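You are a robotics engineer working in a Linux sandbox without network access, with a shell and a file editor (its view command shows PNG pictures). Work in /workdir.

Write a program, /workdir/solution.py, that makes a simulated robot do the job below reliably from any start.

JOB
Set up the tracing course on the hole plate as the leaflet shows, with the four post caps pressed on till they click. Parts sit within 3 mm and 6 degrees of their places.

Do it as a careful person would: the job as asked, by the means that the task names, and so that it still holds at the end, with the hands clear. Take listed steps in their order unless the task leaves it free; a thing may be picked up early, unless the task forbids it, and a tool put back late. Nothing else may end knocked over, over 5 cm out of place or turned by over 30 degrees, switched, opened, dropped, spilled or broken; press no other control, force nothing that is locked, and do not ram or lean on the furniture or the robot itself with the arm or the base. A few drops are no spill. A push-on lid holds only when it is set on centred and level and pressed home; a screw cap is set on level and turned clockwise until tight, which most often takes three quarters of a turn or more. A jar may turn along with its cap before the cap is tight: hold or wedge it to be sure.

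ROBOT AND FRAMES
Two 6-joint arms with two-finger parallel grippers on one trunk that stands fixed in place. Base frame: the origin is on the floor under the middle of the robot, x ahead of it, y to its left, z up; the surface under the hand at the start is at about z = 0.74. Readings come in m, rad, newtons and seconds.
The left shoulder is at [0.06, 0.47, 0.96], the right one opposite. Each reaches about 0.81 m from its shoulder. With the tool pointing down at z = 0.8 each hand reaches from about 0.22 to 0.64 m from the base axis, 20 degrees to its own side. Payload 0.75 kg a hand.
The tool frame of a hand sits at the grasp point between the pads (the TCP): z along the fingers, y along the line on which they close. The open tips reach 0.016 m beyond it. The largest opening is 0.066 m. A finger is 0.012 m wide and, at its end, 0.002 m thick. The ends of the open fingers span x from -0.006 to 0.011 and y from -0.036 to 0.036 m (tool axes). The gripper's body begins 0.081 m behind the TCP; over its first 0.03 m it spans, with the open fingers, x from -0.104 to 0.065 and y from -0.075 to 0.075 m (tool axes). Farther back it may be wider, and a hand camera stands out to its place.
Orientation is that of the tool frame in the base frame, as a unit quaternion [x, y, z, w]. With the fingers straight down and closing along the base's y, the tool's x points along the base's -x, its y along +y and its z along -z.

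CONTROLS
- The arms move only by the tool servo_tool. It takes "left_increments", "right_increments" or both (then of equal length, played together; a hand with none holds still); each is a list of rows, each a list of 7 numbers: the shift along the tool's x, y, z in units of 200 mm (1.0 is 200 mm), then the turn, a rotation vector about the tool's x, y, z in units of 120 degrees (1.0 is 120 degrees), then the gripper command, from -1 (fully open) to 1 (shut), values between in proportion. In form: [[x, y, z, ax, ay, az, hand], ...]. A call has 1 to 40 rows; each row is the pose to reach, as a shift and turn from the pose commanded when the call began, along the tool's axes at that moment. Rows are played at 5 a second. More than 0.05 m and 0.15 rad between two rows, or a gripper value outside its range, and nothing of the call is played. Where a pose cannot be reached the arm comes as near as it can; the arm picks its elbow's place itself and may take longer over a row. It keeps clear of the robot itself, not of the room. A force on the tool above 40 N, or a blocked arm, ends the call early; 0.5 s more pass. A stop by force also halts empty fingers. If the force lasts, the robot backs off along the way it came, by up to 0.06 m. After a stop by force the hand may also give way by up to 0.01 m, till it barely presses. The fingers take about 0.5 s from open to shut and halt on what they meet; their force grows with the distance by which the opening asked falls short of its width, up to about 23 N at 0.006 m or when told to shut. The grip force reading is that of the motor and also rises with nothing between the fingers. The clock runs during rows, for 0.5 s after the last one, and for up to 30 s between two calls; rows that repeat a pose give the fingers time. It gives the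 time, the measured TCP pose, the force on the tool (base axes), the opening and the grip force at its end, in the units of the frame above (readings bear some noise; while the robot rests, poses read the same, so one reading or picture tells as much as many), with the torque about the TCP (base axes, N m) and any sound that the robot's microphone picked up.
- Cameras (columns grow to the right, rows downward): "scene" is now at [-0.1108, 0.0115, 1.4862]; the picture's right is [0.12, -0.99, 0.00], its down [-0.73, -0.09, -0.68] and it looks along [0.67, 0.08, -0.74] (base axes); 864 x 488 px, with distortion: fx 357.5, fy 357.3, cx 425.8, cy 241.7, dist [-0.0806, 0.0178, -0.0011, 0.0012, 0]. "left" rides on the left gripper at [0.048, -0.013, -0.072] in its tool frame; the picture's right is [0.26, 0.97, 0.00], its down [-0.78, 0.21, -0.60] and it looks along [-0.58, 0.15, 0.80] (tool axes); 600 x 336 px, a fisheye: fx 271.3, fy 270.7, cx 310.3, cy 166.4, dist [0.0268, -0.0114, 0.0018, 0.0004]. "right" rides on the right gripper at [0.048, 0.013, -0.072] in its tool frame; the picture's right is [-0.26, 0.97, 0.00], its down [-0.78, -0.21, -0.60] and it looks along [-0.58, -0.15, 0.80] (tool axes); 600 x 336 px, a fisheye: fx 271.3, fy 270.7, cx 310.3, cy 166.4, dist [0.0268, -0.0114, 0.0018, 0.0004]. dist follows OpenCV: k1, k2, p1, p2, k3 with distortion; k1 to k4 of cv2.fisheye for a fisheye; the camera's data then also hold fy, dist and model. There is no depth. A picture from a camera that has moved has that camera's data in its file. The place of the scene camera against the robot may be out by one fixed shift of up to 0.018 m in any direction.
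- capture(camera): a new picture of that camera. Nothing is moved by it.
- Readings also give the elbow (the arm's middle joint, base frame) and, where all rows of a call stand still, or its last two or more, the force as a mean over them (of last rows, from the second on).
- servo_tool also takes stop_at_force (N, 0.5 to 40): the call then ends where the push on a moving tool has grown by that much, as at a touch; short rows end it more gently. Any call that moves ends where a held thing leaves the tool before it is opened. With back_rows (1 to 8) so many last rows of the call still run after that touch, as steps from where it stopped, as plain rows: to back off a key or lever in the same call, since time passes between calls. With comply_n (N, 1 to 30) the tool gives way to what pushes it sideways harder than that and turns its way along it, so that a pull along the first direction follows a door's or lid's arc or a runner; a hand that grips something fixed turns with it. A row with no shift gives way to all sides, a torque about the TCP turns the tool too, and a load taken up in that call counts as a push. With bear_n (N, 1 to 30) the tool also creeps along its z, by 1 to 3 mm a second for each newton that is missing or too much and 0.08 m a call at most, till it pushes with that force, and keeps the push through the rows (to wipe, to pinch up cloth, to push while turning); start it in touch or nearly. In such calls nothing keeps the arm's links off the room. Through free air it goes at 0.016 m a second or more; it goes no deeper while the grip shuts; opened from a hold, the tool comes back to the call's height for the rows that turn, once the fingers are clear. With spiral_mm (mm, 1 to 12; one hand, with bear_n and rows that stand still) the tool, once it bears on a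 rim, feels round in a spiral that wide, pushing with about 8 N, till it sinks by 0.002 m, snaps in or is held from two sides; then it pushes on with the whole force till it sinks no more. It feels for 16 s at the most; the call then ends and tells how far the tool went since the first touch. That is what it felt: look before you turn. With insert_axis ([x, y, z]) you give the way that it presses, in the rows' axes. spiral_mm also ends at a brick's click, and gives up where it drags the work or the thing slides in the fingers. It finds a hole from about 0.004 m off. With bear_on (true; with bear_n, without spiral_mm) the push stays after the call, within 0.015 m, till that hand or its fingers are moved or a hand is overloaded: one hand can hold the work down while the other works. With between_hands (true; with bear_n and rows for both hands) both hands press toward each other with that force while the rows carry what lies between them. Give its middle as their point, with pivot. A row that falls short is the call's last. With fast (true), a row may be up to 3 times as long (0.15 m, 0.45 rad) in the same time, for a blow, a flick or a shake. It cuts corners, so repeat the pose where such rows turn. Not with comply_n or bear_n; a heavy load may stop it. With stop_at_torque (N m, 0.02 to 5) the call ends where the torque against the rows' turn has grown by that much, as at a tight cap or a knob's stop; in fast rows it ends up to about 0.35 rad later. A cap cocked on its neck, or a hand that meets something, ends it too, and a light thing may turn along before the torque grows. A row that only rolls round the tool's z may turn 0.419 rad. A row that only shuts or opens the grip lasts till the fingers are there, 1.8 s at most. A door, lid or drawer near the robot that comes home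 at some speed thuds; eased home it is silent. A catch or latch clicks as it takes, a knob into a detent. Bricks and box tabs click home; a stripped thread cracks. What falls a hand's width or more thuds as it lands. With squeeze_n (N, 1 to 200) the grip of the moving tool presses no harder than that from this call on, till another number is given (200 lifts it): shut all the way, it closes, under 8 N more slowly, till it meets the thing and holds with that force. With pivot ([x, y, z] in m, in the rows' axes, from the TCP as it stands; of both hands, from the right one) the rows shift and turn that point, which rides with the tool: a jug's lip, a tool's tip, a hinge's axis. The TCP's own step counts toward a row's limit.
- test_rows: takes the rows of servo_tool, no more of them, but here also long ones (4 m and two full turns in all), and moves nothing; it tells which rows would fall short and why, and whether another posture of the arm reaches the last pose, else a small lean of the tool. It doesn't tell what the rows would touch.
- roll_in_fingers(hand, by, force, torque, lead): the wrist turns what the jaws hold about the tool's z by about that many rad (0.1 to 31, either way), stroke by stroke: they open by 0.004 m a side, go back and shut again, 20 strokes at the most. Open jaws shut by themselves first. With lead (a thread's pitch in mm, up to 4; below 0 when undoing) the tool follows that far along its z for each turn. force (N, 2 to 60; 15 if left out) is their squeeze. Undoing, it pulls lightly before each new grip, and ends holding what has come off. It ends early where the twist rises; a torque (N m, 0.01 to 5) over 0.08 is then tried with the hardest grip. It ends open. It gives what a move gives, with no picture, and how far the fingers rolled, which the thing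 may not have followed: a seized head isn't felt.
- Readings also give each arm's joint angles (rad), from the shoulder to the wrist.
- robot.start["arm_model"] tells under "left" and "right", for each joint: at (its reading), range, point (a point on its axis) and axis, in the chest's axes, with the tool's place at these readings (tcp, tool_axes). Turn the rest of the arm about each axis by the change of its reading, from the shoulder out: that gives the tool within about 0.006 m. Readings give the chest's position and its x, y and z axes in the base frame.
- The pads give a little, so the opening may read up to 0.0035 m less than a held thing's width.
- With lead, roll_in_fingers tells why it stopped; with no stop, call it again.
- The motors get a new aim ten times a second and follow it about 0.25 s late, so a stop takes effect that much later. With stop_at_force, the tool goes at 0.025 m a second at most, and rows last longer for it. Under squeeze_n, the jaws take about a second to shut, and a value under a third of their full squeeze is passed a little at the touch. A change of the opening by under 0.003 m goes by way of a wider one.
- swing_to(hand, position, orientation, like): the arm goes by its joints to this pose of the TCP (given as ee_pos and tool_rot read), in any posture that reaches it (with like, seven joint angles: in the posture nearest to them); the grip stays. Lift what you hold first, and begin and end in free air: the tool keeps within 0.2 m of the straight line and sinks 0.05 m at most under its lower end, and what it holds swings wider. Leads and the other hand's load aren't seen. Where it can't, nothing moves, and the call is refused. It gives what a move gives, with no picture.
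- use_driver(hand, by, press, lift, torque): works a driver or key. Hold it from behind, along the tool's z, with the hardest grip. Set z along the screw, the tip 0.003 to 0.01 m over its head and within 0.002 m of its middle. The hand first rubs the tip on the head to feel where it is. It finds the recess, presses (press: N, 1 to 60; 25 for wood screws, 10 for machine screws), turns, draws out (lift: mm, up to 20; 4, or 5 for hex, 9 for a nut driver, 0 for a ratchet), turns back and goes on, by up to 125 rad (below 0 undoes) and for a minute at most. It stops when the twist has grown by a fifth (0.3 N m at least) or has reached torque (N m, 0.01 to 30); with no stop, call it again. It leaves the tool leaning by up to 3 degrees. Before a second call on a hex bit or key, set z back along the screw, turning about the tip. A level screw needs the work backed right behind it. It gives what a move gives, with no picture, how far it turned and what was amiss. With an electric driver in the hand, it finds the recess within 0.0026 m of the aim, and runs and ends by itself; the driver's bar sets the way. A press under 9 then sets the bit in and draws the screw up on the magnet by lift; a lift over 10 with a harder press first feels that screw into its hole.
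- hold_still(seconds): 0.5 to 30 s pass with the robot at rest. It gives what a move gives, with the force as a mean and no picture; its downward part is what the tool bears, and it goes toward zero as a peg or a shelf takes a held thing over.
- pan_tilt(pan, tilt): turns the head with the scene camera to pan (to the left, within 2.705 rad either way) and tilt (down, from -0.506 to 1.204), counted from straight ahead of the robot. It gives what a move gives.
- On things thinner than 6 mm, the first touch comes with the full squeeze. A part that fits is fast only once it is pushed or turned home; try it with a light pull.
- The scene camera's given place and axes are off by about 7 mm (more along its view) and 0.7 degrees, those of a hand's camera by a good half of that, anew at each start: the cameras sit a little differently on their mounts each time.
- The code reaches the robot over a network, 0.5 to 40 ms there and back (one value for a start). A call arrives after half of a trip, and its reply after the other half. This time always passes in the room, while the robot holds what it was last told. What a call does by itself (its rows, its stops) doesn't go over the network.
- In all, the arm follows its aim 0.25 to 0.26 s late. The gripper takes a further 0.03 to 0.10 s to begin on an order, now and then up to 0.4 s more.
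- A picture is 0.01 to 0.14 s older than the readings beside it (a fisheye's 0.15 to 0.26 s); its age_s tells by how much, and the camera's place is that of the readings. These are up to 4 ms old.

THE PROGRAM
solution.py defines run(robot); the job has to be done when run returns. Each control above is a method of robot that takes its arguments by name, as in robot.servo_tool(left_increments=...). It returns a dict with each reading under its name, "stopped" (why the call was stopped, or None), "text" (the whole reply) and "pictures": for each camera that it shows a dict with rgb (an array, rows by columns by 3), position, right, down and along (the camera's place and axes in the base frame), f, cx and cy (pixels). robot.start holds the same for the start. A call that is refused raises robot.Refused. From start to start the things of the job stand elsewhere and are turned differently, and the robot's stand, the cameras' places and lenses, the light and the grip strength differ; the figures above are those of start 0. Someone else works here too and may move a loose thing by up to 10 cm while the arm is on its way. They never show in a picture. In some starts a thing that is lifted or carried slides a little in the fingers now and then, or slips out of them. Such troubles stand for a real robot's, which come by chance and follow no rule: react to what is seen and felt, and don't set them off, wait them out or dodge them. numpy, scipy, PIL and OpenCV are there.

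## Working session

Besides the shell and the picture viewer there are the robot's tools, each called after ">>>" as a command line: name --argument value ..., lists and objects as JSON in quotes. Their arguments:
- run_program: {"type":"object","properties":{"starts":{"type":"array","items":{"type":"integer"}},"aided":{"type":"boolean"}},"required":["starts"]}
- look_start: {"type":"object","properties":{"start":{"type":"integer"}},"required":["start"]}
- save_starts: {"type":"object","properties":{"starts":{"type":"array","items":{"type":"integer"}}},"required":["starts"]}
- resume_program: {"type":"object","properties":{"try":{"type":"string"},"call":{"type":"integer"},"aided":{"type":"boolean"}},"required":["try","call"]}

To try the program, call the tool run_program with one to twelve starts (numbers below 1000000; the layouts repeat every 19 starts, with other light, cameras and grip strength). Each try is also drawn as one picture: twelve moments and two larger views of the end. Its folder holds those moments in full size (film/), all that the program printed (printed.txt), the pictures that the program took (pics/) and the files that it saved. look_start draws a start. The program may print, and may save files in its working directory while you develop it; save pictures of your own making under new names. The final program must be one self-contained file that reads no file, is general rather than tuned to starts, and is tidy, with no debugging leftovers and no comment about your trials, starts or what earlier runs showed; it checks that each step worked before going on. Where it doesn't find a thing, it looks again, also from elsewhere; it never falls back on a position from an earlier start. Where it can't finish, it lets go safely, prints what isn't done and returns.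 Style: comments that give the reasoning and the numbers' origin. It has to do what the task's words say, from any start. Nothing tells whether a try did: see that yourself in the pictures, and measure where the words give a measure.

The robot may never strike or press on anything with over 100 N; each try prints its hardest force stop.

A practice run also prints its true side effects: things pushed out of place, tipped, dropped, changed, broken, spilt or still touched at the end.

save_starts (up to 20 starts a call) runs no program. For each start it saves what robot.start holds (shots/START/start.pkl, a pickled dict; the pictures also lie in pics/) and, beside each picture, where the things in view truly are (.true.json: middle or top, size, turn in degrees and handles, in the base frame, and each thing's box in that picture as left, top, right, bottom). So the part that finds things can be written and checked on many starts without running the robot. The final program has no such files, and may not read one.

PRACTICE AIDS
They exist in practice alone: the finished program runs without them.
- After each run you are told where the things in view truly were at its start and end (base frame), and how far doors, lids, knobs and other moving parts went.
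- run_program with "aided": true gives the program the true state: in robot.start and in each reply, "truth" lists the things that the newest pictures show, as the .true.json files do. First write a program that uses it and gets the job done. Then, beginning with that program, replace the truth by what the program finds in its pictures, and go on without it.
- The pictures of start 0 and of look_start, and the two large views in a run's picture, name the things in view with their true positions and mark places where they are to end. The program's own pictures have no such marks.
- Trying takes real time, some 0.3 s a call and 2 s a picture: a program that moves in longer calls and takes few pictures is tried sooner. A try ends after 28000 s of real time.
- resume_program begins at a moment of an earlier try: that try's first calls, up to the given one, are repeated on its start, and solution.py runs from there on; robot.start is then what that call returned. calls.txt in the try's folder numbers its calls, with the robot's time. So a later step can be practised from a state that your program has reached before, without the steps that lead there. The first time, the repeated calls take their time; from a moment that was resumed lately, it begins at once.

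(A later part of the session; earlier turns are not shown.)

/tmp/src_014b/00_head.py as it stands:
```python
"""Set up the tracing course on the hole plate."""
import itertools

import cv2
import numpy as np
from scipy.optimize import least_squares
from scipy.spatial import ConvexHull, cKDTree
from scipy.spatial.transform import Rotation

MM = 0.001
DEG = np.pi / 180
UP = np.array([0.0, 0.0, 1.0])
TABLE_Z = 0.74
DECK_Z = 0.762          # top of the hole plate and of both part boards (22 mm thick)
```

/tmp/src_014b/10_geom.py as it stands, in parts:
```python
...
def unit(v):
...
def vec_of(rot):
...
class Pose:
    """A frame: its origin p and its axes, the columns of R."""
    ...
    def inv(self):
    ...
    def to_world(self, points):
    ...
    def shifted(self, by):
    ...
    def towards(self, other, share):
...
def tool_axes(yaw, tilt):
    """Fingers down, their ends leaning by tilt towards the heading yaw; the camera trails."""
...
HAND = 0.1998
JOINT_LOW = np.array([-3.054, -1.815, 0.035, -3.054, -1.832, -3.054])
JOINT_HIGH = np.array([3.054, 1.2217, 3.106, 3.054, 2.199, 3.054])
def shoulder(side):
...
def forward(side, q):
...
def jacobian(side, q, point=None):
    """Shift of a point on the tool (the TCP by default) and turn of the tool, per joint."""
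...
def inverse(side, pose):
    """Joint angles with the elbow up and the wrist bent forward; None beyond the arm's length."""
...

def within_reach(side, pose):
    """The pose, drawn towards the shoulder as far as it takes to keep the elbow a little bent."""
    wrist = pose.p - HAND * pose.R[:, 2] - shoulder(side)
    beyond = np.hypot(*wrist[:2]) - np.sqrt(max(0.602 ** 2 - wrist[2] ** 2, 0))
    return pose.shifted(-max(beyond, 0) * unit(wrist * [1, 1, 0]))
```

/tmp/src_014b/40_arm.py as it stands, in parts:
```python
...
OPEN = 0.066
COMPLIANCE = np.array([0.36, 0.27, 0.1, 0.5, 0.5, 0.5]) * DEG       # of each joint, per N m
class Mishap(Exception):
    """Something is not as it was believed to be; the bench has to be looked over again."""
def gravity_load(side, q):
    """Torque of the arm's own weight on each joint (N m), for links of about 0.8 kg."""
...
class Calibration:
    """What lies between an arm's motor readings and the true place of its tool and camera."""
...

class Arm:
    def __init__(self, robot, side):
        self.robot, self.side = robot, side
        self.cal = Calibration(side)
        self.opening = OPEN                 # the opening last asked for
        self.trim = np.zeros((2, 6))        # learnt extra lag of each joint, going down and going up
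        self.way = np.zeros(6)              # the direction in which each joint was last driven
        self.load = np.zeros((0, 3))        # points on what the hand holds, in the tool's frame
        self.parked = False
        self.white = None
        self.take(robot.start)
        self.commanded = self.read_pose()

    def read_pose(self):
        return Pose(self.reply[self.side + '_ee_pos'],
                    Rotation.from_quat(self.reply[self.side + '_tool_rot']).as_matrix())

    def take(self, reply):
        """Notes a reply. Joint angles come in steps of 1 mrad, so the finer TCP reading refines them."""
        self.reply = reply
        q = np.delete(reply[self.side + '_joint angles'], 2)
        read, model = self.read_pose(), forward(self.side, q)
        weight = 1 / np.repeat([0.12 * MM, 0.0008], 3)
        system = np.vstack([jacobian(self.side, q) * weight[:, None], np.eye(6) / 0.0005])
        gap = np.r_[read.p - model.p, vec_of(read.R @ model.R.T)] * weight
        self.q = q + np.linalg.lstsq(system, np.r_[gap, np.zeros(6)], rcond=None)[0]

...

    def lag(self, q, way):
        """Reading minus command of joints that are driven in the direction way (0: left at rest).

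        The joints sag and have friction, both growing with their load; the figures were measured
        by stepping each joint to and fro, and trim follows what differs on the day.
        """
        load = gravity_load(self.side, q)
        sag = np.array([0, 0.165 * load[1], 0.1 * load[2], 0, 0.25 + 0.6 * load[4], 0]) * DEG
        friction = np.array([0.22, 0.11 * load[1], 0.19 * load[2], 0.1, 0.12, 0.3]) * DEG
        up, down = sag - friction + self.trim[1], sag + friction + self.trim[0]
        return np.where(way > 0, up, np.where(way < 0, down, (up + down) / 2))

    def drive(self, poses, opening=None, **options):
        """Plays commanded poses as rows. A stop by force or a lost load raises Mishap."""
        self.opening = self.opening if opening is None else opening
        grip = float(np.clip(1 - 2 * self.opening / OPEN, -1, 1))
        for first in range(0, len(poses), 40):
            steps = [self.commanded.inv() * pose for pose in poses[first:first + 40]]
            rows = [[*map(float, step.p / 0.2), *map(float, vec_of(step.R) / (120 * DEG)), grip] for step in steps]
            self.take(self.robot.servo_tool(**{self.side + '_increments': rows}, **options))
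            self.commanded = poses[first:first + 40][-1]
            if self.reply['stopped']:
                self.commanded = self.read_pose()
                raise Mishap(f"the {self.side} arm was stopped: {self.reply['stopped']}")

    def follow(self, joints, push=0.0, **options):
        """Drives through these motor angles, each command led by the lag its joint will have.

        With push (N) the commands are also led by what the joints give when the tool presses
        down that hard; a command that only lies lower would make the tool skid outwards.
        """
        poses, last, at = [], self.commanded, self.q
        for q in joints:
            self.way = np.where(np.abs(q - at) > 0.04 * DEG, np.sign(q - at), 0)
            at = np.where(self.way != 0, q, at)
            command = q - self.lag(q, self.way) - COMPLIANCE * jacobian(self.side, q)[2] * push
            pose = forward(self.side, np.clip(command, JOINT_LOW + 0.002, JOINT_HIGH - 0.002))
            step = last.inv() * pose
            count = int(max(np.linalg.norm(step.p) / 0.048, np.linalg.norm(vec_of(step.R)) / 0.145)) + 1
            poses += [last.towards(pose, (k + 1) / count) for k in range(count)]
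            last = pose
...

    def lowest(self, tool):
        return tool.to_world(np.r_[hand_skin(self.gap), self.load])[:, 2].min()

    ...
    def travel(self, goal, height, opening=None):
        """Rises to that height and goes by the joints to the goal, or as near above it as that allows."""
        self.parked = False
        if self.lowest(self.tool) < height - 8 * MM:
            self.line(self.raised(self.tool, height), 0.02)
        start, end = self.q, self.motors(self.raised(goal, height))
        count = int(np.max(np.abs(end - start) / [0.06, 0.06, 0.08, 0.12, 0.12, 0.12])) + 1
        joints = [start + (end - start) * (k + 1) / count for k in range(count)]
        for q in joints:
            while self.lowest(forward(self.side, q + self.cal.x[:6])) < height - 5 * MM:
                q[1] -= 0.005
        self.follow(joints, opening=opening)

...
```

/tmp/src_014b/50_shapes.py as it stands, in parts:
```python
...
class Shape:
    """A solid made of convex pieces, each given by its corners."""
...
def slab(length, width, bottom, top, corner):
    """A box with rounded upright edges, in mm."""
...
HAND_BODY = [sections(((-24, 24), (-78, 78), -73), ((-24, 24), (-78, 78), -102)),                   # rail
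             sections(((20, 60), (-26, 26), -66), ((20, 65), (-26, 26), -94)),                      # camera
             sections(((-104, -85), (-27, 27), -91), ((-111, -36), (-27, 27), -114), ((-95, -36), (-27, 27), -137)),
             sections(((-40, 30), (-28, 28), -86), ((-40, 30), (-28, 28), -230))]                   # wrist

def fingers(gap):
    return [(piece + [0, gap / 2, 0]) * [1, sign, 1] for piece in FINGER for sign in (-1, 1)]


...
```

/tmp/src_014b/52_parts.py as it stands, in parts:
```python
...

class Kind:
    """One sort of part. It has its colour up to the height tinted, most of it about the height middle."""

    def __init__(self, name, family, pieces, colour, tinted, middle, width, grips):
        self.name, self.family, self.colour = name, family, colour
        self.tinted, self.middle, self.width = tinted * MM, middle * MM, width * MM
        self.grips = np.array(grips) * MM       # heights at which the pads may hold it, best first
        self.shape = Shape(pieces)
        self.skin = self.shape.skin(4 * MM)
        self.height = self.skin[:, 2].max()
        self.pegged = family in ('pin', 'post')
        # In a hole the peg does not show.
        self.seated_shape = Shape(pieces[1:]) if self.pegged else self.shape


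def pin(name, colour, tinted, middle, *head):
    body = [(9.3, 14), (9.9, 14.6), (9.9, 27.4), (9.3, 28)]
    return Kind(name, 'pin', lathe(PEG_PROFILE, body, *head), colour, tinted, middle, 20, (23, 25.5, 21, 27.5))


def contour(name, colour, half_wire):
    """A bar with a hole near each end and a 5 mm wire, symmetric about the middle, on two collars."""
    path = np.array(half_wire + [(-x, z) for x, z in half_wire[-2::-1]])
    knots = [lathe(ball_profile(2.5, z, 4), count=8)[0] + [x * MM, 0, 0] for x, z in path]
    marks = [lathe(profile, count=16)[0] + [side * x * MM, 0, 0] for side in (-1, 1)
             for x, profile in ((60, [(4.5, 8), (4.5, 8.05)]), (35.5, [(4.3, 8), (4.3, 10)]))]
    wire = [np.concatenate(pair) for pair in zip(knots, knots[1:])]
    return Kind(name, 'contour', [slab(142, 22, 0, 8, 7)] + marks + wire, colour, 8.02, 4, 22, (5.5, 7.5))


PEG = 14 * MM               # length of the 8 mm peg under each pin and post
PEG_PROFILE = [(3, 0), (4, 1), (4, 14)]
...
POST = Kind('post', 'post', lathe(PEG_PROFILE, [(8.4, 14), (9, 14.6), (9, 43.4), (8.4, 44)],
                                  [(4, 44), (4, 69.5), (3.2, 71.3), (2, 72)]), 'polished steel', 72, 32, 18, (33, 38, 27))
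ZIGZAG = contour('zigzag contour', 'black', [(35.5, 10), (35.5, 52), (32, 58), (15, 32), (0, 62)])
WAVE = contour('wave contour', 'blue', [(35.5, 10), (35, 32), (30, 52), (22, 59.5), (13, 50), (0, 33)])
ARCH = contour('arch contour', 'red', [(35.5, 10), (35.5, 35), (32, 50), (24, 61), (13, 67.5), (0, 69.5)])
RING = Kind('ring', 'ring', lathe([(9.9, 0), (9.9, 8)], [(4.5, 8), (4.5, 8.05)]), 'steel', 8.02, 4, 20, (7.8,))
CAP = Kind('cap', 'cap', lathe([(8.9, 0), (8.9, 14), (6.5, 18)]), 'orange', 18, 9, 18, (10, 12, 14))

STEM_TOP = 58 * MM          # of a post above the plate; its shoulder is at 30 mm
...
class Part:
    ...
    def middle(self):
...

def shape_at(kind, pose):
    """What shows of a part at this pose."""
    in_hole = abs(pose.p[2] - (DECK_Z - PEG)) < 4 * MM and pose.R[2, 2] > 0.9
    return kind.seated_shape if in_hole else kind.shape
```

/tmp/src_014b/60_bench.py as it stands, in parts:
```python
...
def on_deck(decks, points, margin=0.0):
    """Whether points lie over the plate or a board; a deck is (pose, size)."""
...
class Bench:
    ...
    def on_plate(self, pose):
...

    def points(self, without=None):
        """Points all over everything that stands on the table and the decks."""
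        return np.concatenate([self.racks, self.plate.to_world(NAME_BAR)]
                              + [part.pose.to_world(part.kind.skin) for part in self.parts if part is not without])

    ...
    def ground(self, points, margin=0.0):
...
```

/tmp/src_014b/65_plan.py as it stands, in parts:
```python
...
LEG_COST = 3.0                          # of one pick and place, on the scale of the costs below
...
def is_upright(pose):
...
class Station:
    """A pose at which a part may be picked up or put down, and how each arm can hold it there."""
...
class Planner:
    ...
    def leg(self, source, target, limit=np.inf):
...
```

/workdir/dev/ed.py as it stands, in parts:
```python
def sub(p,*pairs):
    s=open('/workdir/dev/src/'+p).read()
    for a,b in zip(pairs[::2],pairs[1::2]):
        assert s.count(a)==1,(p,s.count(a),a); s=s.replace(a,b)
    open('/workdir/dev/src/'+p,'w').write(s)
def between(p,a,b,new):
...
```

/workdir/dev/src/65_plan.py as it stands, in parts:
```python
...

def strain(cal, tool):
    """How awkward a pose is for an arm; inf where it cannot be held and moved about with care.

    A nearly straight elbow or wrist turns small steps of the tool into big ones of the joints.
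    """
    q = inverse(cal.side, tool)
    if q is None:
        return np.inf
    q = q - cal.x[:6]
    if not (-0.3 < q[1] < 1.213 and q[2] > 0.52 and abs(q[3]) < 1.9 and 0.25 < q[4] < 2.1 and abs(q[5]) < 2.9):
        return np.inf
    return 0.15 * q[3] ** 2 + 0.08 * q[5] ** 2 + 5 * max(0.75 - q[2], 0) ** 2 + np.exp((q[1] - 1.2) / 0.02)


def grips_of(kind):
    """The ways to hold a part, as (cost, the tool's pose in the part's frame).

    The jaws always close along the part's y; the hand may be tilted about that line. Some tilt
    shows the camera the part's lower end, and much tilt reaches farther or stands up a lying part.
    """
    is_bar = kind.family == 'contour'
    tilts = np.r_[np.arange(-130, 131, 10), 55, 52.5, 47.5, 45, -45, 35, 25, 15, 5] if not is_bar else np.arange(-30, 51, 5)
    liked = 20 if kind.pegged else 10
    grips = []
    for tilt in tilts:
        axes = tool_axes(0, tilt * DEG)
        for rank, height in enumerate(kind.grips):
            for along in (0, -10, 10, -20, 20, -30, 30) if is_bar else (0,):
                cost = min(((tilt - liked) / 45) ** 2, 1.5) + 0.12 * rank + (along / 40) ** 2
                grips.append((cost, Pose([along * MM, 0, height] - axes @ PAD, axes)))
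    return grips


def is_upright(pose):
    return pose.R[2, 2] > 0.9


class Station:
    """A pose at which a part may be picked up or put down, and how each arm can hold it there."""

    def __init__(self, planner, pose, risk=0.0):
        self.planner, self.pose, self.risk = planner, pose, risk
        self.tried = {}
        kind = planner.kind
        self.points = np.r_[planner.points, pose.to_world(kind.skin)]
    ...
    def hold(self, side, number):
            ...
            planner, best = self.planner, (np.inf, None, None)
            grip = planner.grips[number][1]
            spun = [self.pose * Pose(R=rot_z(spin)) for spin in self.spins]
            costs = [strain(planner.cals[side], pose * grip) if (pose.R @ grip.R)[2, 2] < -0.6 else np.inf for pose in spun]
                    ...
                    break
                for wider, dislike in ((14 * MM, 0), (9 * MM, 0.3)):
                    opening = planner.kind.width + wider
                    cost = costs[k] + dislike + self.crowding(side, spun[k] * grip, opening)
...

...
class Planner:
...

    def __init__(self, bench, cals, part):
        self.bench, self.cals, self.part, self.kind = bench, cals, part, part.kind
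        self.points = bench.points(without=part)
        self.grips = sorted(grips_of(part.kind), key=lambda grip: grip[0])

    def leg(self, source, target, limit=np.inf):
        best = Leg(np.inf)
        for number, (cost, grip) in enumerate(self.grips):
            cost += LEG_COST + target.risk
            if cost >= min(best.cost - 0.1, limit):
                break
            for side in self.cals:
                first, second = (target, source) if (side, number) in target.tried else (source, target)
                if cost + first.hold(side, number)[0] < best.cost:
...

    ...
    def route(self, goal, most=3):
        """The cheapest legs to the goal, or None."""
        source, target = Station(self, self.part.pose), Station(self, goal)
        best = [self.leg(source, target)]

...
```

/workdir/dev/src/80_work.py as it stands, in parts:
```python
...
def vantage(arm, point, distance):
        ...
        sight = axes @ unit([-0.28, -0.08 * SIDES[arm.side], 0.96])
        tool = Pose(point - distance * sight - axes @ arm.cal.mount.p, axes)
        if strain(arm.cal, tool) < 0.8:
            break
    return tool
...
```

```bash
cd /workdir/dev; cat > /tmp/e1.py <<'EOF'
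import sys; sys.path.insert(0,'/workdir/dev')
from ed import *
# ---- geometry: within_reach moves to the shapes file, where the hand's corners are known
between('10_geom.py','\n\ndef within_reach','','')
sub('50_shapes.py','''

def fingers(gap):''','''HAND_CORNERS = np.concatenate(HAND_BODY)
PAD = np.array([3.5, 0, 9.5]) * MM      # middle of the pads


def past_trunk(tool):
    """How far the hand's body would reach into the room that the robot keeps free round its trunk."""
    corners = tool.to_world(HAND_CORNERS)
    return 0.178 - np.min(corners[:, 0] + 2 * np.maximum(corners[:, 2] - 0.97, 0))


def within_reach(side, pose):
    """The pose, moved as far as it takes to clear the trunk and to keep the elbow a little bent."""
    pose = pose.shifted([max(past_trunk(pose), 0), 0, 0])
    wrist = pose.p - HAND * pose.R[:, 2] - shoulder(side)
    beyond = np.hypot(*wrist[:2]) - np.sqrt(max(0.602 ** 2 - wrist[2] ** 2, 0))
    return pose.shifted(-max(beyond, 0) * unit(wrist * [1, 1, 0]))


def fingers(gap):''')

# ---- arm
between('40_arm.py','class Arm:','    def read_pose','''class Arm:
    """One arm, moved in true poses. It keeps track of the pose last commanded, to which rows refer."""

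    def __init__(self, robot, side):
        self.robot, self.side = robot, side
        self.cal = Calibration(side)
        self.opening = OPEN                 # the opening last asked for
        self.way = np.zeros(6)              # the direction in which each joint was last driven
        self.stray = np.zeros(6)            # what each joint lags here beyond the usual
        self.load = np.zeros((0, 3))        # points on what the hand holds, in the tool's frame
        self.parked = False
        self.clicked = False                # a click was heard since this was last cleared
        self.white = None
        self.take(robot.start)
        self.commanded = self.read_pose()

''')
sub('40_arm.py','''        self.reply = reply
''','''        self.reply = reply
        self.clicked |= bool(re.search('heard:.*(snap|click)', reply['text']))
''')
sub('00_head.py','import itertools\n','import itertools\nimport re\n')
between('40_arm.py','    def lag(self','    def lowest','''    def lag(self, q, way):
        """Reading minus command of joints that are driven in the direction way (0: left at rest).

        The joints sag and have friction, both growing with their load. The figures were measured
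        by stepping each joint to and fro; a nearly straight elbow shows less friction.
        """
        load = gravity_load(self.side, q)
        sag = np.array([0, 0.15 * load[1], 0.17 * load[2], 0, 0.2 + 0.6 * load[4], 0])
        friction = np.array([0.25, 0.095 * load[1], 0.12 * load[2] * np.clip((q[2] - 0.5) / 0.8, 0.2, 1), 0.06, 0.06, 0.42])
        return (sag - way * friction) * DEG

    def extra_lag(self):
        return self.q - inverse(self.side, self.commanded) - self.lag(self.q, self.way)

    def drive(self, poses, opening=None):
        """Plays commanded poses as rows. A stop, a lost load or a row that falls short raises Mishap."""
        self.opening = self.opening if opening is None else opening
        grip = float(np.clip(1 - 2 * self.opening / OPEN, -1, 1))
        for first in range(0, len(poses), 40):
            steps = [self.commanded.inv() * pose for pose in poses[first:first + 40]]
            rows = [[*map(float, step.p / 0.2), *map(float, vec_of(step.R) / (120 * DEG)), grip] for step in steps]
            self.take(self.robot.servo_tool(**{self.side + '_increments': rows}))
            self.commanded = poses[first:first + 40][-1]
            if self.reply['stopped']:
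                self.commanded = self.read_pose()
                raise Mishap(f"the {self.side} arm was stopped: {self.reply['stopped']}")
            if 'out of reach' in self.reply['text']:
                self.commanded = forward(self.side, self.q - self.lag(self.q, self.way))
                raise Mishap(f'the {self.side} arm fell short')

    def command(self, joints, opening=None):
        """Commands these joint angles one after the other, in rows within the robot's limits."""
        poses, last = [], self.commanded
        for q in joints:
            pose = forward(self.side, np.clip(q, JOINT_LOW + 0.002, JOINT_HIGH - 0.002))
            step = last.inv() * pose
            count = int(max(np.linalg.norm(step.p) / 0.048, np.linalg.norm(vec_of(step.R)) / 0.145)) + 1
            poses += [last.towards(pose, (k + 1) / count) for k in range(count)]
            last = pose
        self.drive(poses, opening)

    def follow(self, joints, opening=None):
        """Drives through these motor angles, each command led by the lag its joint will have."""
        commands, at = [], self.q
        for q in joints:
            self.way = np.where(np.abs(q - at) > 0.04 * DEG, np.sign(q - at), 0)
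            at = np.where(self.way != 0, q, at)
            commands.append(q - self.lag(q, self.way))
        self.command(commands, opening)

    def motors(self, pose):
        q = self.cal.motors(within_reach(self.side, pose))
        if q is None:
            raise Mishap(f'a pose is beyond the {self.side} arm')
        return q

    def line(self, goal, step=0.03):
        """Moves the tool straight to a true pose; it arrives within a few millimetres."""
        start = self.tool
        count = int(max(np.linalg.norm(goal.p - start.p) / step,
                        np.linalg.norm(vec_of(start.R.T @ goal.R)) / 0.1)) + 1
        self.follow([self.motors(start.towards(goal, (k + 1) / count)) for k in range(count)])

    def miss(self, goal, point):
        """The shift of a point of the tool, and the turn, that are still wanting to a goal (base axes)."""
        tool = self.tool
        return np.r_[goal.to_world(point) - tool.to_world(point), vec_of(goal.R @ tool.R.T)]

    def bearing(self):
        """The force (N) with which a tool that is being let down bears, by how the shoulder is held back."""
        return (self.extra_lag() - self.stray)[1] / (COMPLIANCE[1] * jacobian(self.side, self.q)[2, 1])

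    def nudge(self, goal, point, drop, force=0.0):
        """One fine step: a point of the tool goes down by drop and sideways to its place at the goal.

        Waist and elbow stick and slip by millimetres, so they are left alone. The shoulder gives
        the height and only ever goes down, so its friction stays the same. The wrist has almost no
        friction and does the steering, at a third of a degree of tilt per millimetre. force is
        what the tool bears already; the wrist gives way under it, and the tool may not sink at all.
        """
        care = np.array([0.2 * MM, 0.2 * MM, 0.5 * MM, 1.5 * DEG, 1.5 * DEG, 0.3 * DEG])
        slopes = jacobian(self.side, self.q + self.cal.x[:6], self.tool.to_world(point))
        miss = self.miss(goal, point)
        step = np.zeros(6)
        miss[2] = -drop
        step[1] = max(np.linalg.lstsq(slopes[:, [1, 3, 4, 5]] / care[:, None], miss / care, rcond=None)[0][0], 0)
        rest = [0, 1, 3, 4, 5]
        left = miss - slopes[:, 1] * step[1] * (force < 2)
        step[3:] = np.linalg.lstsq(slopes[rest, 3:] / care[rest, None], left[rest] / care[rest], rcond=None)[0]
        was = self.lag(self.q, self.way)
        self.way = np.where(np.abs(step) > 0.04 * DEG, np.sign(step), self.way)
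        lag = self.lag(self.q, self.way)
        command = inverse(self.side, self.commanded) + step - (lag - was)
        command[3:] = (self.q + step - lag - self.stray - COMPLIANCE * slopes[2] * force)[3:]
        self.command([command])

    def settle(self, goal, point=PAD, height=0.6 * MM):
        """Brings a point of the tool, in free air, right over its place at the goal and this near above it."""
        miss = self.miss(goal, point)
        if np.hypot(*miss[:2]) > 3 * MM or not -12 * MM < miss[2] < 1 * MM or np.linalg.norm(miss[3:]) > 1.5 * DEG:
            if miss[2] > -11 * MM:
                self.line(goal.shifted(12 * MM * UP), 0.01)
            self.line(goal.shifted(5 * MM * UP), 0.01)
        for _ in range(7):
            self.stray = self.extra_lag()
            miss = self.miss(goal, point)
            if np.hypot(*miss[:2]) < 0.4 * MM and miss[2] > -height and abs(miss[5]) < 0.35 * DEG:
                break
            self.nudge(goal, point, max(-miss[2], 0))

    def lower(self, goal, point, force, step):
        """Lets the tool down in steps till it is at the goal, a click is heard or it stands with this force."""
        bearing = 0.0
        for _ in range(30):
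            left = -self.miss(goal, point)[2]
            if left < 0.5 * MM or self.clicked:
                break
            self.nudge(goal, point, step if bearing > 2 else min(left, step), max(bearing, 0))
            bearing = self.bearing()
            if bearing > force and left + self.miss(goal, point)[2] < 1.2 * MM or bearing > force + 6:
                break

    def relax(self):
        """Takes the strain off all joints, so that the hand does not jump when the fingers open."""
        self.way[:] = 0
        self.command([self.q - self.lag(self.q, self.way) - self.stray * [0, 1, 0, 1, 1, 0]])

''')
sub('40_arm.py','self.follow(joints, opening=opening)','self.follow(joints, opening)')

# ---- kinds
between('52_parts.py','class Kind:','        self.shape = Shape','''class Kind:
    """One sort of part. It has its colour up to the height tinted, most of it about the height middle.

    holds lists where the pads may take it, as (x, height, width there, dislike).
    """

    def __init__(self, name, family, pieces, colour, tinted, middle, width, holds):
        self.name, self.family, self.colour, self.holds = name, family, colour, holds
        self.tinted, self.middle, self.width = tinted * MM, middle * MM, width * MM
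''')
sub('52_parts.py','def pin(name','''def heights(width, *best_first):
    return [(0, height, width, 0.12 * rank) for rank, height in enumerate(best_first)]


def pin(name''','middle, 20, (23, 25.5, 21, 27.5))','middle, 20, heights(20, 23, 25.5, 21, 27.5))',
'''    return Kind(name, 'contour', [slab(142, 22, 0, 8, 7)] + marks + wire, colour, 8.02, 4, 22, (5.5, 7.5))''',
'''    # The deeper the fingers reach past the bar and the nearer its middle, the safer it hangs.
    holds = [(x, height, 22, dislike + (x / 25) ** 2) for x in (0, -10, 10, -20, 20)
             for height, dislike in ((1.5, 0), (4, 0.3), (7.5, 1))] + [(0, half_wire[-1][1] - 1, 5, WIRE_COST)]
    return Kind(name, 'contour', [slab(142, 22, 0, 8, 7)] + marks + wire, colour, 8.02, 4, 22, holds)''',
"'polished steel', 72, 32, 18, (33, 38, 27))","'polished steel', 72, 32, 18,\n            heights(18, 33, 38, 27))",
"4, 20, (7.8,))","4, 20, heights(20, 7.8))","18, 9, 18, (10, 12, 14))","18, 9, 18, heights(18, 10, 12, 14))",
"PEG = 14 * MM ","WIRE_COST = 0.8\nPEG = 14 * MM ")

# ---- bench
sub('60_bench.py','''    def points(self, without=None):''','''    def socket(self, kind, pose):
        """How deep a part at this pose stands in a hole or on a board's peg."""
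        if not is_upright(pose) or not on_deck(self.decks, pose.p):
            return 0.0
        if kind.pegged:
            return PEG * (pose.p[2] < DECK_Z - PEG / 2)
        if self.on_plate(pose):
            return max(DECK_Z + STEM_TOP - pose.p[2], 0) * (pose.p[2] > DECK_Z + 0.025)
        on_peg = np.linalg.norm(self.racks[:, :2] - pose.p[:2], axis=1).min(initial=1) < 6 * MM
        return 8 * MM * (on_peg and kind.family != 'contour')

    def at_rest(self, part):
        """A part's pose without the millimetre or two by which a fit may have it sunk or floating."""
        sunk = self.socket(part.kind, part.pose) * part.kind.pegged
        gap = self.ground(part.middle) - sunk - part.pose.to_world(part.kind.skin)[:, 2].min()
        return part.pose.shifted(gap * (abs(gap) < 3 * MM) * UP)

    def assembly(self, frame):
        """The parts put in place within 0.14 m of a frame, as one shape in that frame; None if there are none."""
        pieces = [(frame.inv() * part.pose).to_world(piece) for part in self.parts
                  if part.step and np.linalg.norm(part.pose.p - frame.p) < 0.14 for piece in part.kind.seated_shape.pieces]
        return Shape(pieces) if pieces else None

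    def points(self, without=None):''')
sub('52_parts.py','def shape_at(','''def is_upright(pose):
    return pose.R[2, 2] > 0.9


def shape_at(''',"< 4 * MM and pose.R[2, 2] > 0.9","< 4 * MM and is_upright(pose)")

# ---- planner
between('65_plan.py','PAD = ','def strain','''LEG_COST = 2.0          # of one pick and place, on the scale of the costs below


''')
sub('65_plan.py','''    if q is None:
        return np.inf
''','''    if q is None or past_trunk(tool) > 0:
        return np.inf
''')
between('65_plan.py','def grips_of','class Station','''class Grip:
    """One way to hold a part: the pads' middle at its point pad, where it has this width.

    The jaws close along the part's y, and the hand is tilted about that line.
    """

    def __init__(self, cost, pad, width, tilt):
        self.cost, self.pad, self.width, self.tilt = cost, pad, width, tilt
        axes = tool_axes(0, tilt)
        self.pose = Pose(pad - axes @ PAD, axes)        # of the tool in the part's frame

    def resembles(self, other):
        return abs(self.tilt - other.tilt) < 12 * DEG and np.linalg.norm(self.pad - other.pad) < 12 * MM


def grips_of(kind):
    """Some tilt shows the camera a part's lower end; much tilt reaches farther or stands up a lying part."""
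    tilts = np.arange(-40, 51, 5) if kind.family == 'contour' else np.r_[np.arange(-130, 131, 10), np.arange(-55, 56, 10), 47.5, 52.5]
    liked = 20 if kind.pegged else 10
    return [Grip(min(((tilt - liked) / 40) ** 2, 1.7) + dislike, np.array([x, 0, height]) * MM, width * MM, tilt * DEG)
            for tilt in tilts for x, height, width, dislike in kind.holds]


''')
sub('65_plan.py','''            grip = planner.grips[number][1]
''','''            grip, width = planner.grips[number].pose, planner.grips[number].width
''','opening = planner.kind.width + wider','opening = width + wider',
'''    def __init__(self, bench, cals, part):
        self.bench, self.cals, self.part, self.kind = bench, cals, part, part.kind
        self.points = bench.points(without=part)
        self.grips = sorted(grips_of(part.kind), key=lambda grip: grip[0])
''','''    def __init__(self, bench, cals, part, failed=()):
        self.bench, self.cals, self.part, self.kind = bench, cals, part, part.kind
        self.failed = failed        # legs that went wrong with this kind of part
        self.points = bench.points(without=part)
        self.grips = sorted(grips_of(part.kind), key=lambda grip: grip.cost)
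''','''        for number, (cost, grip) in enumerate(self.grips):
            cost += LEG_COST + target.risk
            if cost >= min(best.cost - 0.1, limit):
                break
            for side in self.cals:
''','''        for number, grip in enumerate(self.grips):
            if grip.cost + LEG_COST + target.risk >= min(best.cost - 0.1, limit):
                break
            for side in self.cals:
                cost = grip.cost + LEG_COST + target.risk
                cost += 0.7 * sum(leg.side == side and leg.grip.resembles(grip) for leg in self.failed)
''','Station(self, self.part.pose), Station(self, goal)','Station(self, self.bench.at_rest(self.part)), Station(self, goal)')
sub('80_work.py','''        tool = Pose(point - distance * sight - axes @ arm.cal.mount.p, axes)
        if strain''','''        tool = Pose(point - distance * sight - axes @ arm.cal.mount.p, axes)
        tool = tool.shifted([max(past_trunk(tool) + 1 * MM, 0), 0, 0])
        if strain''')
EOF
python3 /tmp/e1.py && for s in "0 1 2 3 4 5 6 7 8 9" "10 11 12 13 14 15 16 17 18"; do (python3 t_plan.py $s > /tmp/plan_${s:0:2}.txt 2>&1 &) ; done 2>&1; sleep 200; cat /tmp/plan_*.txt
```

```text
bash: line 387: /tmp/plan_${s:0:2}.txt: ambiguous redirect
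Traceback (most recent call last):
  File "/workdir/dev/t_plan.py", line 1, in <module>
    from tb import *
  File "/workdir/dev/tb.py", line 1, in <module>
    from lib import *
  File "/workdir/dev/lib.py", line 2, in <module>
    for f in sorted(glob.glob('/workdir/dev/src/*.py')): exec(compile(open(f).read(),f,'exec'))
                                                         ~~~~^^^^^^^^^^^^^^^^^^^^^^^^^^^^^^^^^^
  File "/workdir/dev/src/40_arm.py", line 50, in <module>
    class Arm:
  File "/workdir/dev/src/40_arm.py", line 185, in Arm
    def settle(self, goal, point=PAD, height=0.6 * MM):
                                 ^^^
NameError: name 'PAD' is not defined
```

```bash
cd /workdir/dev; mv src/50_shapes.py src/35_shapes.py; rm -f /tmp/plan_*; (python3 t_plan.py 0 1 2 3 4 5 6 7 8 9 > /tmp/plan_a.txt 2>&1 &); (python3 t_plan.py 10 11 12 13 14 15 16 17 18 > /tmp/plan_b.txt 2>&1 &) ; sleep 240; cat /tmp/plan_*.txt
```

```text
0 10s st:L20(0.0) fi:R40(0.7) ga:R45(0.8) te:R15(0.1) po:R15(0.1) po:R15(0.1) po:R20(0.2) po:R40(2.3) zi:L5@0,1(0.7) wa:L30@-10,1(1.5) ar:L5@-10,1(0.5) ri:L10>R15(0.6) ri:L10(0.1) ca:R10(0.1) ca:R15(0.1) ca:R10>L15(0.5) ca:R10>L10(0.4)
1 8s st:R15(0.0) fi:R20(0.0) ga:R-110>R48(4.7) te:R15(0.1) po:R15(0.1) po:R20(0.1) po:R20(0.1) po:R20(0.0) zi:L10@0,1(0.8) wa:L10w>R25w(2.5) ar:L15@-10,1(0.5) ri:R45(2.3) ri:L20(0.6) ca:R10(0.1) ca:R5(0.1) ca:R-5(0.5) ca:R20(0.3)
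2 16s st:R35(1.9) fi:R20(0.1) ga:R30(0.1) te:R20(0.4) po:R25(0.2) po:R15(0.1) po:R15>L25(0.4) po:R20(0.0) zi:L50w(2.8) wa:L0@0,1(0.7) ar:L5@-10,1(0.5) ri:L15(0.2) ri:L10>R20(0.6) ca:R25(1.8) ca:R10(0.0) ca:R10>L-15(3.1) ca:R15(0.1)
3 6s st:R20(0.1) fi:R20(0.0) ga:R20(0.0) te:R15(0.1) po:R15(0.1) po:R15(0.1) po:R15(0.2) po:R20(0.0) zi:L35w(1.8) wa:L5@0,1(0.4) ar:L45w(2.4) ri:L5(0.1) ri:L20(0.3) ca:R-15(1.7) ca:R10(0.1) ca:R15(0.4) ca:R10(0.1)
4 12s st:L20(0.1) fi:R-110>R48(4.7) ga:R20(0.2) te:R15(0.0) po:R15(0.1) po:R15(0.1) po:R20(0.2) po:R30(0.6) zi:L5@0,1(0.8) wa:L30@-10,1(1.5) ar:L5@-10,1(0.6) ri:L10>R10(0.5) ri:L15(0.4) ca:R10(0.1) ca:R5(0.1) ca:R10>L15(0.5) ca:R10>L20(0.5)
5 13s st:R48(1.1) fi:R15(0.1) ga:R15(0.1) te:R25(0.3) po:R15>L20(0.2) po:R20(0.2) po:R20(0.1) po:R20(0.0) zi:L10w>R10w(2.1) wa:L5@-10,4(0.8) ar:L35w(1.9) ri:L5(0.1) ri:L20(0.6) ca:R10>L15(0.9) ca:R20(0.1) ca:R20(1.2) ca:R10(0.1)
6 15s st:R20(0.1) fi:R15(0.0) ga:R20(0.1) te:R5(0.2) po:R15(0.1) po:R15(0.2) po:R20(0.1) po:R20(0.0) zi:L20w(1.1) wa:L35@0,1(1.3) ar:L5w>R10w(2.1)[9s] ri:L20(0.2) ri:L10(0.1) ca:R-5(0.4) ca:R5(0.1) ca:R15(0.3) ca:R10(0.1)
7 82s ? fi:R60>R48(3.8) ga:R20(0.0) te:R30(0.8) po:R35(0.4) po:R20>L40(0.6)[5s] po:R20(0.1) po:R20(0.0) zi:L40w(1.9) wa:NONE[38s] ar:L5w>R20w(2.2)[16s] ri:L45(1.5) ri:L20(0.2) ca:R-30(4.0)[5s] ca:R10>L40(0.9) ca:R15(0.2) ca:R20(0.2)
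8 36s st:R35(0.6) fi:R35(1.0) ga:R50(1.8) te:R20(0.1) po:R20(0.1) po:R15>L25(0.2) po:R15(0.1) po:R20(0.0) zi:L15w(1.1) wa:L5w>R45w(3.3)[15s] ar:L5w>R10w(2.2)[8s] ri:L25(0.6) ri:L10(0.2) ca:R20(1.8) ca:R10>L25(0.5) ca:R15(0.2) ca:R20(0.3)
9 15s st:L40(0.7) fi:R10(0.1) ga:R20(0.0) te:R25(0.3) po:R25(0.2) po:R15(0.1) po:R15>L25(0.4) po:R20(0.0) zi:L35@-10,1(1.8) wa:L0@0,1(0.7) ar:L5@-10,1(0.5) ri:L15(0.2) ri:L10>R25(0.7) ca:R25(1.8) ca:R10(0.0) ca:R10>L45(2.5)[5s] ca:R20(0.3)
10 10s st:R50(1.7) fi:R15(0.1) ga:R20(0.0) te:R20(0.1) po:R35(0.6) po:R15(0.1) po:R15(0.1) po:R20(0.0) zi:L50w(2.8) wa:L5@0,1(0.8) ar:L15@-10,1(0.9) ri:L5(0.2) ri:L20(0.4) ca:R10>L20(0.8) ca:R15(0.1) ca:R15(0.8) ca:R10(0.1)
11 28s st:R20(0.1) fi:R20>L20(0.1) ga:L20(0.0) te:R20(0.3) po:R20(0.2) po:R15>L30(0.5) po:R15(0.1) po:R35(0.6) zi:L20w(1.3) wa:L5w>R40w(3.0)[17s] ar:L40w(1.9) ri:L45(2.0) ri:L5(0.2) ca:R30(1.6) ca:R10>L35(0.8) ca:R15(0.2) ca:R-30(1.8)
12 10s st:R20(0.1) fi:R40(0.9) ga:R15(0.1) te:R5(0.3) po:R15(0.1) po:R20(0.2) po:R15(0.1) po:R30(0.3) zi:L5@0,1(0.9) wa:L5w>R25w(2.4)[5s] ar:L5@-10,1(0.4) ri:L-25(2.1) ri:L10(0.2) ca:R10(0.2) ca:R20(0.1) ca:R15(0.4) ca:R30(1.7)
13 8s st:R20(0.0) fi:R25(0.1) ga:R20(0.0) te:R10(0.2) po:R15(0.1) po:R15(0.1) po:R15(0.2) po:R20(0.0) zi:L45@-10,1(2.4) wa:L15@-10,1(1.0) ar:L15@-10,1(0.6) ri:R45(1.5) ri:L10>R5(0.5) ca:R10(0.3) ca:R10(0.0) ca:R-35(2.3) ca:R10(0.1)
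14 9s st:R20(0.0) fi:R20(0.4) ga:R35(0.3) te:R20(0.1) po:R15(0.1) po:R20(0.1) po:R20(0.1) po:R20(0.1) zi:L5@0,1(0.9) wa:L5w>R10w(2.2)[5s] ar:L40w(2.0) ri:L25(0.9) ri:L10(0.2) ca:R10(0.3) ca:R20(0.3) ca:R15(0.2) ca:R10(0.0)
15 31s st:R48(1.6) fi:R45(1.0) ga:L35(0.2) te:R20(0.0) po:R15(0.1) po:R15(0.2) po:R20(0.2) po:R20>L20(0.2) zi:L5@0,1(0.8) wa:L15w>R10w(2.3)[12s] ar:L5@-10,1(0.5) ri:L10>R15(0.9) ri:L20(0.4) ca:R10(0.1) ca:R20(0.2) ca:R10>L15(0.5) ca:R10>L20(0.5)
16 63s st:R35(0.9) fi:R20(0.0) ga:R-90>L50(4.5)[6s] te:R15(0.0) po:R25(0.3) po:R15(0.1) po:R20(0.1) po:R20(0.0) zi:L5w>R10w(2.2)[22s] wa:L5w>R10w(2.2)[19s] ar:L40w(1.9) ri:L20(0.9) ri:L10>R10(0.4) ca:R30(2.3) ca:R10(0.0) ca:R20(1.3) ca:R10(0.0)
17 35s st:L20(0.0) fi:R20(0.1) ga:R20(0.0) te:R10(0.2) po:R15(0.1) po:R15(0.1) po:R30(0.8) po:R20(0.0) zi:L5w>R25w(2.4)[27s] wa:L20@-10,1(1.1) ar:L15@-10,1(0.7) ri:R45(1.5) ri:L10>R5(0.5) ca:R10(0.3) ca:R10(0.0) ca:R-45(3.6) ca:R10(0.1)
18 17s st:R70>R-45(6.0) fi:R5(0.4) ga:R20(0.0) te:R15(0.3) po:R30(0.4) po:R25(0.3) po:R20(0.1) po:R20(0.0) zi:L35w(1.6) wa:L25@0,1(0.8) ar:L5w>R15w(2.2)[6s] ri:L10(0.1) ri:L15(0.2) ca:R-30(2.9) ca:R25(0.6) ca:R15(0.3) ca:R10(0.1)
```

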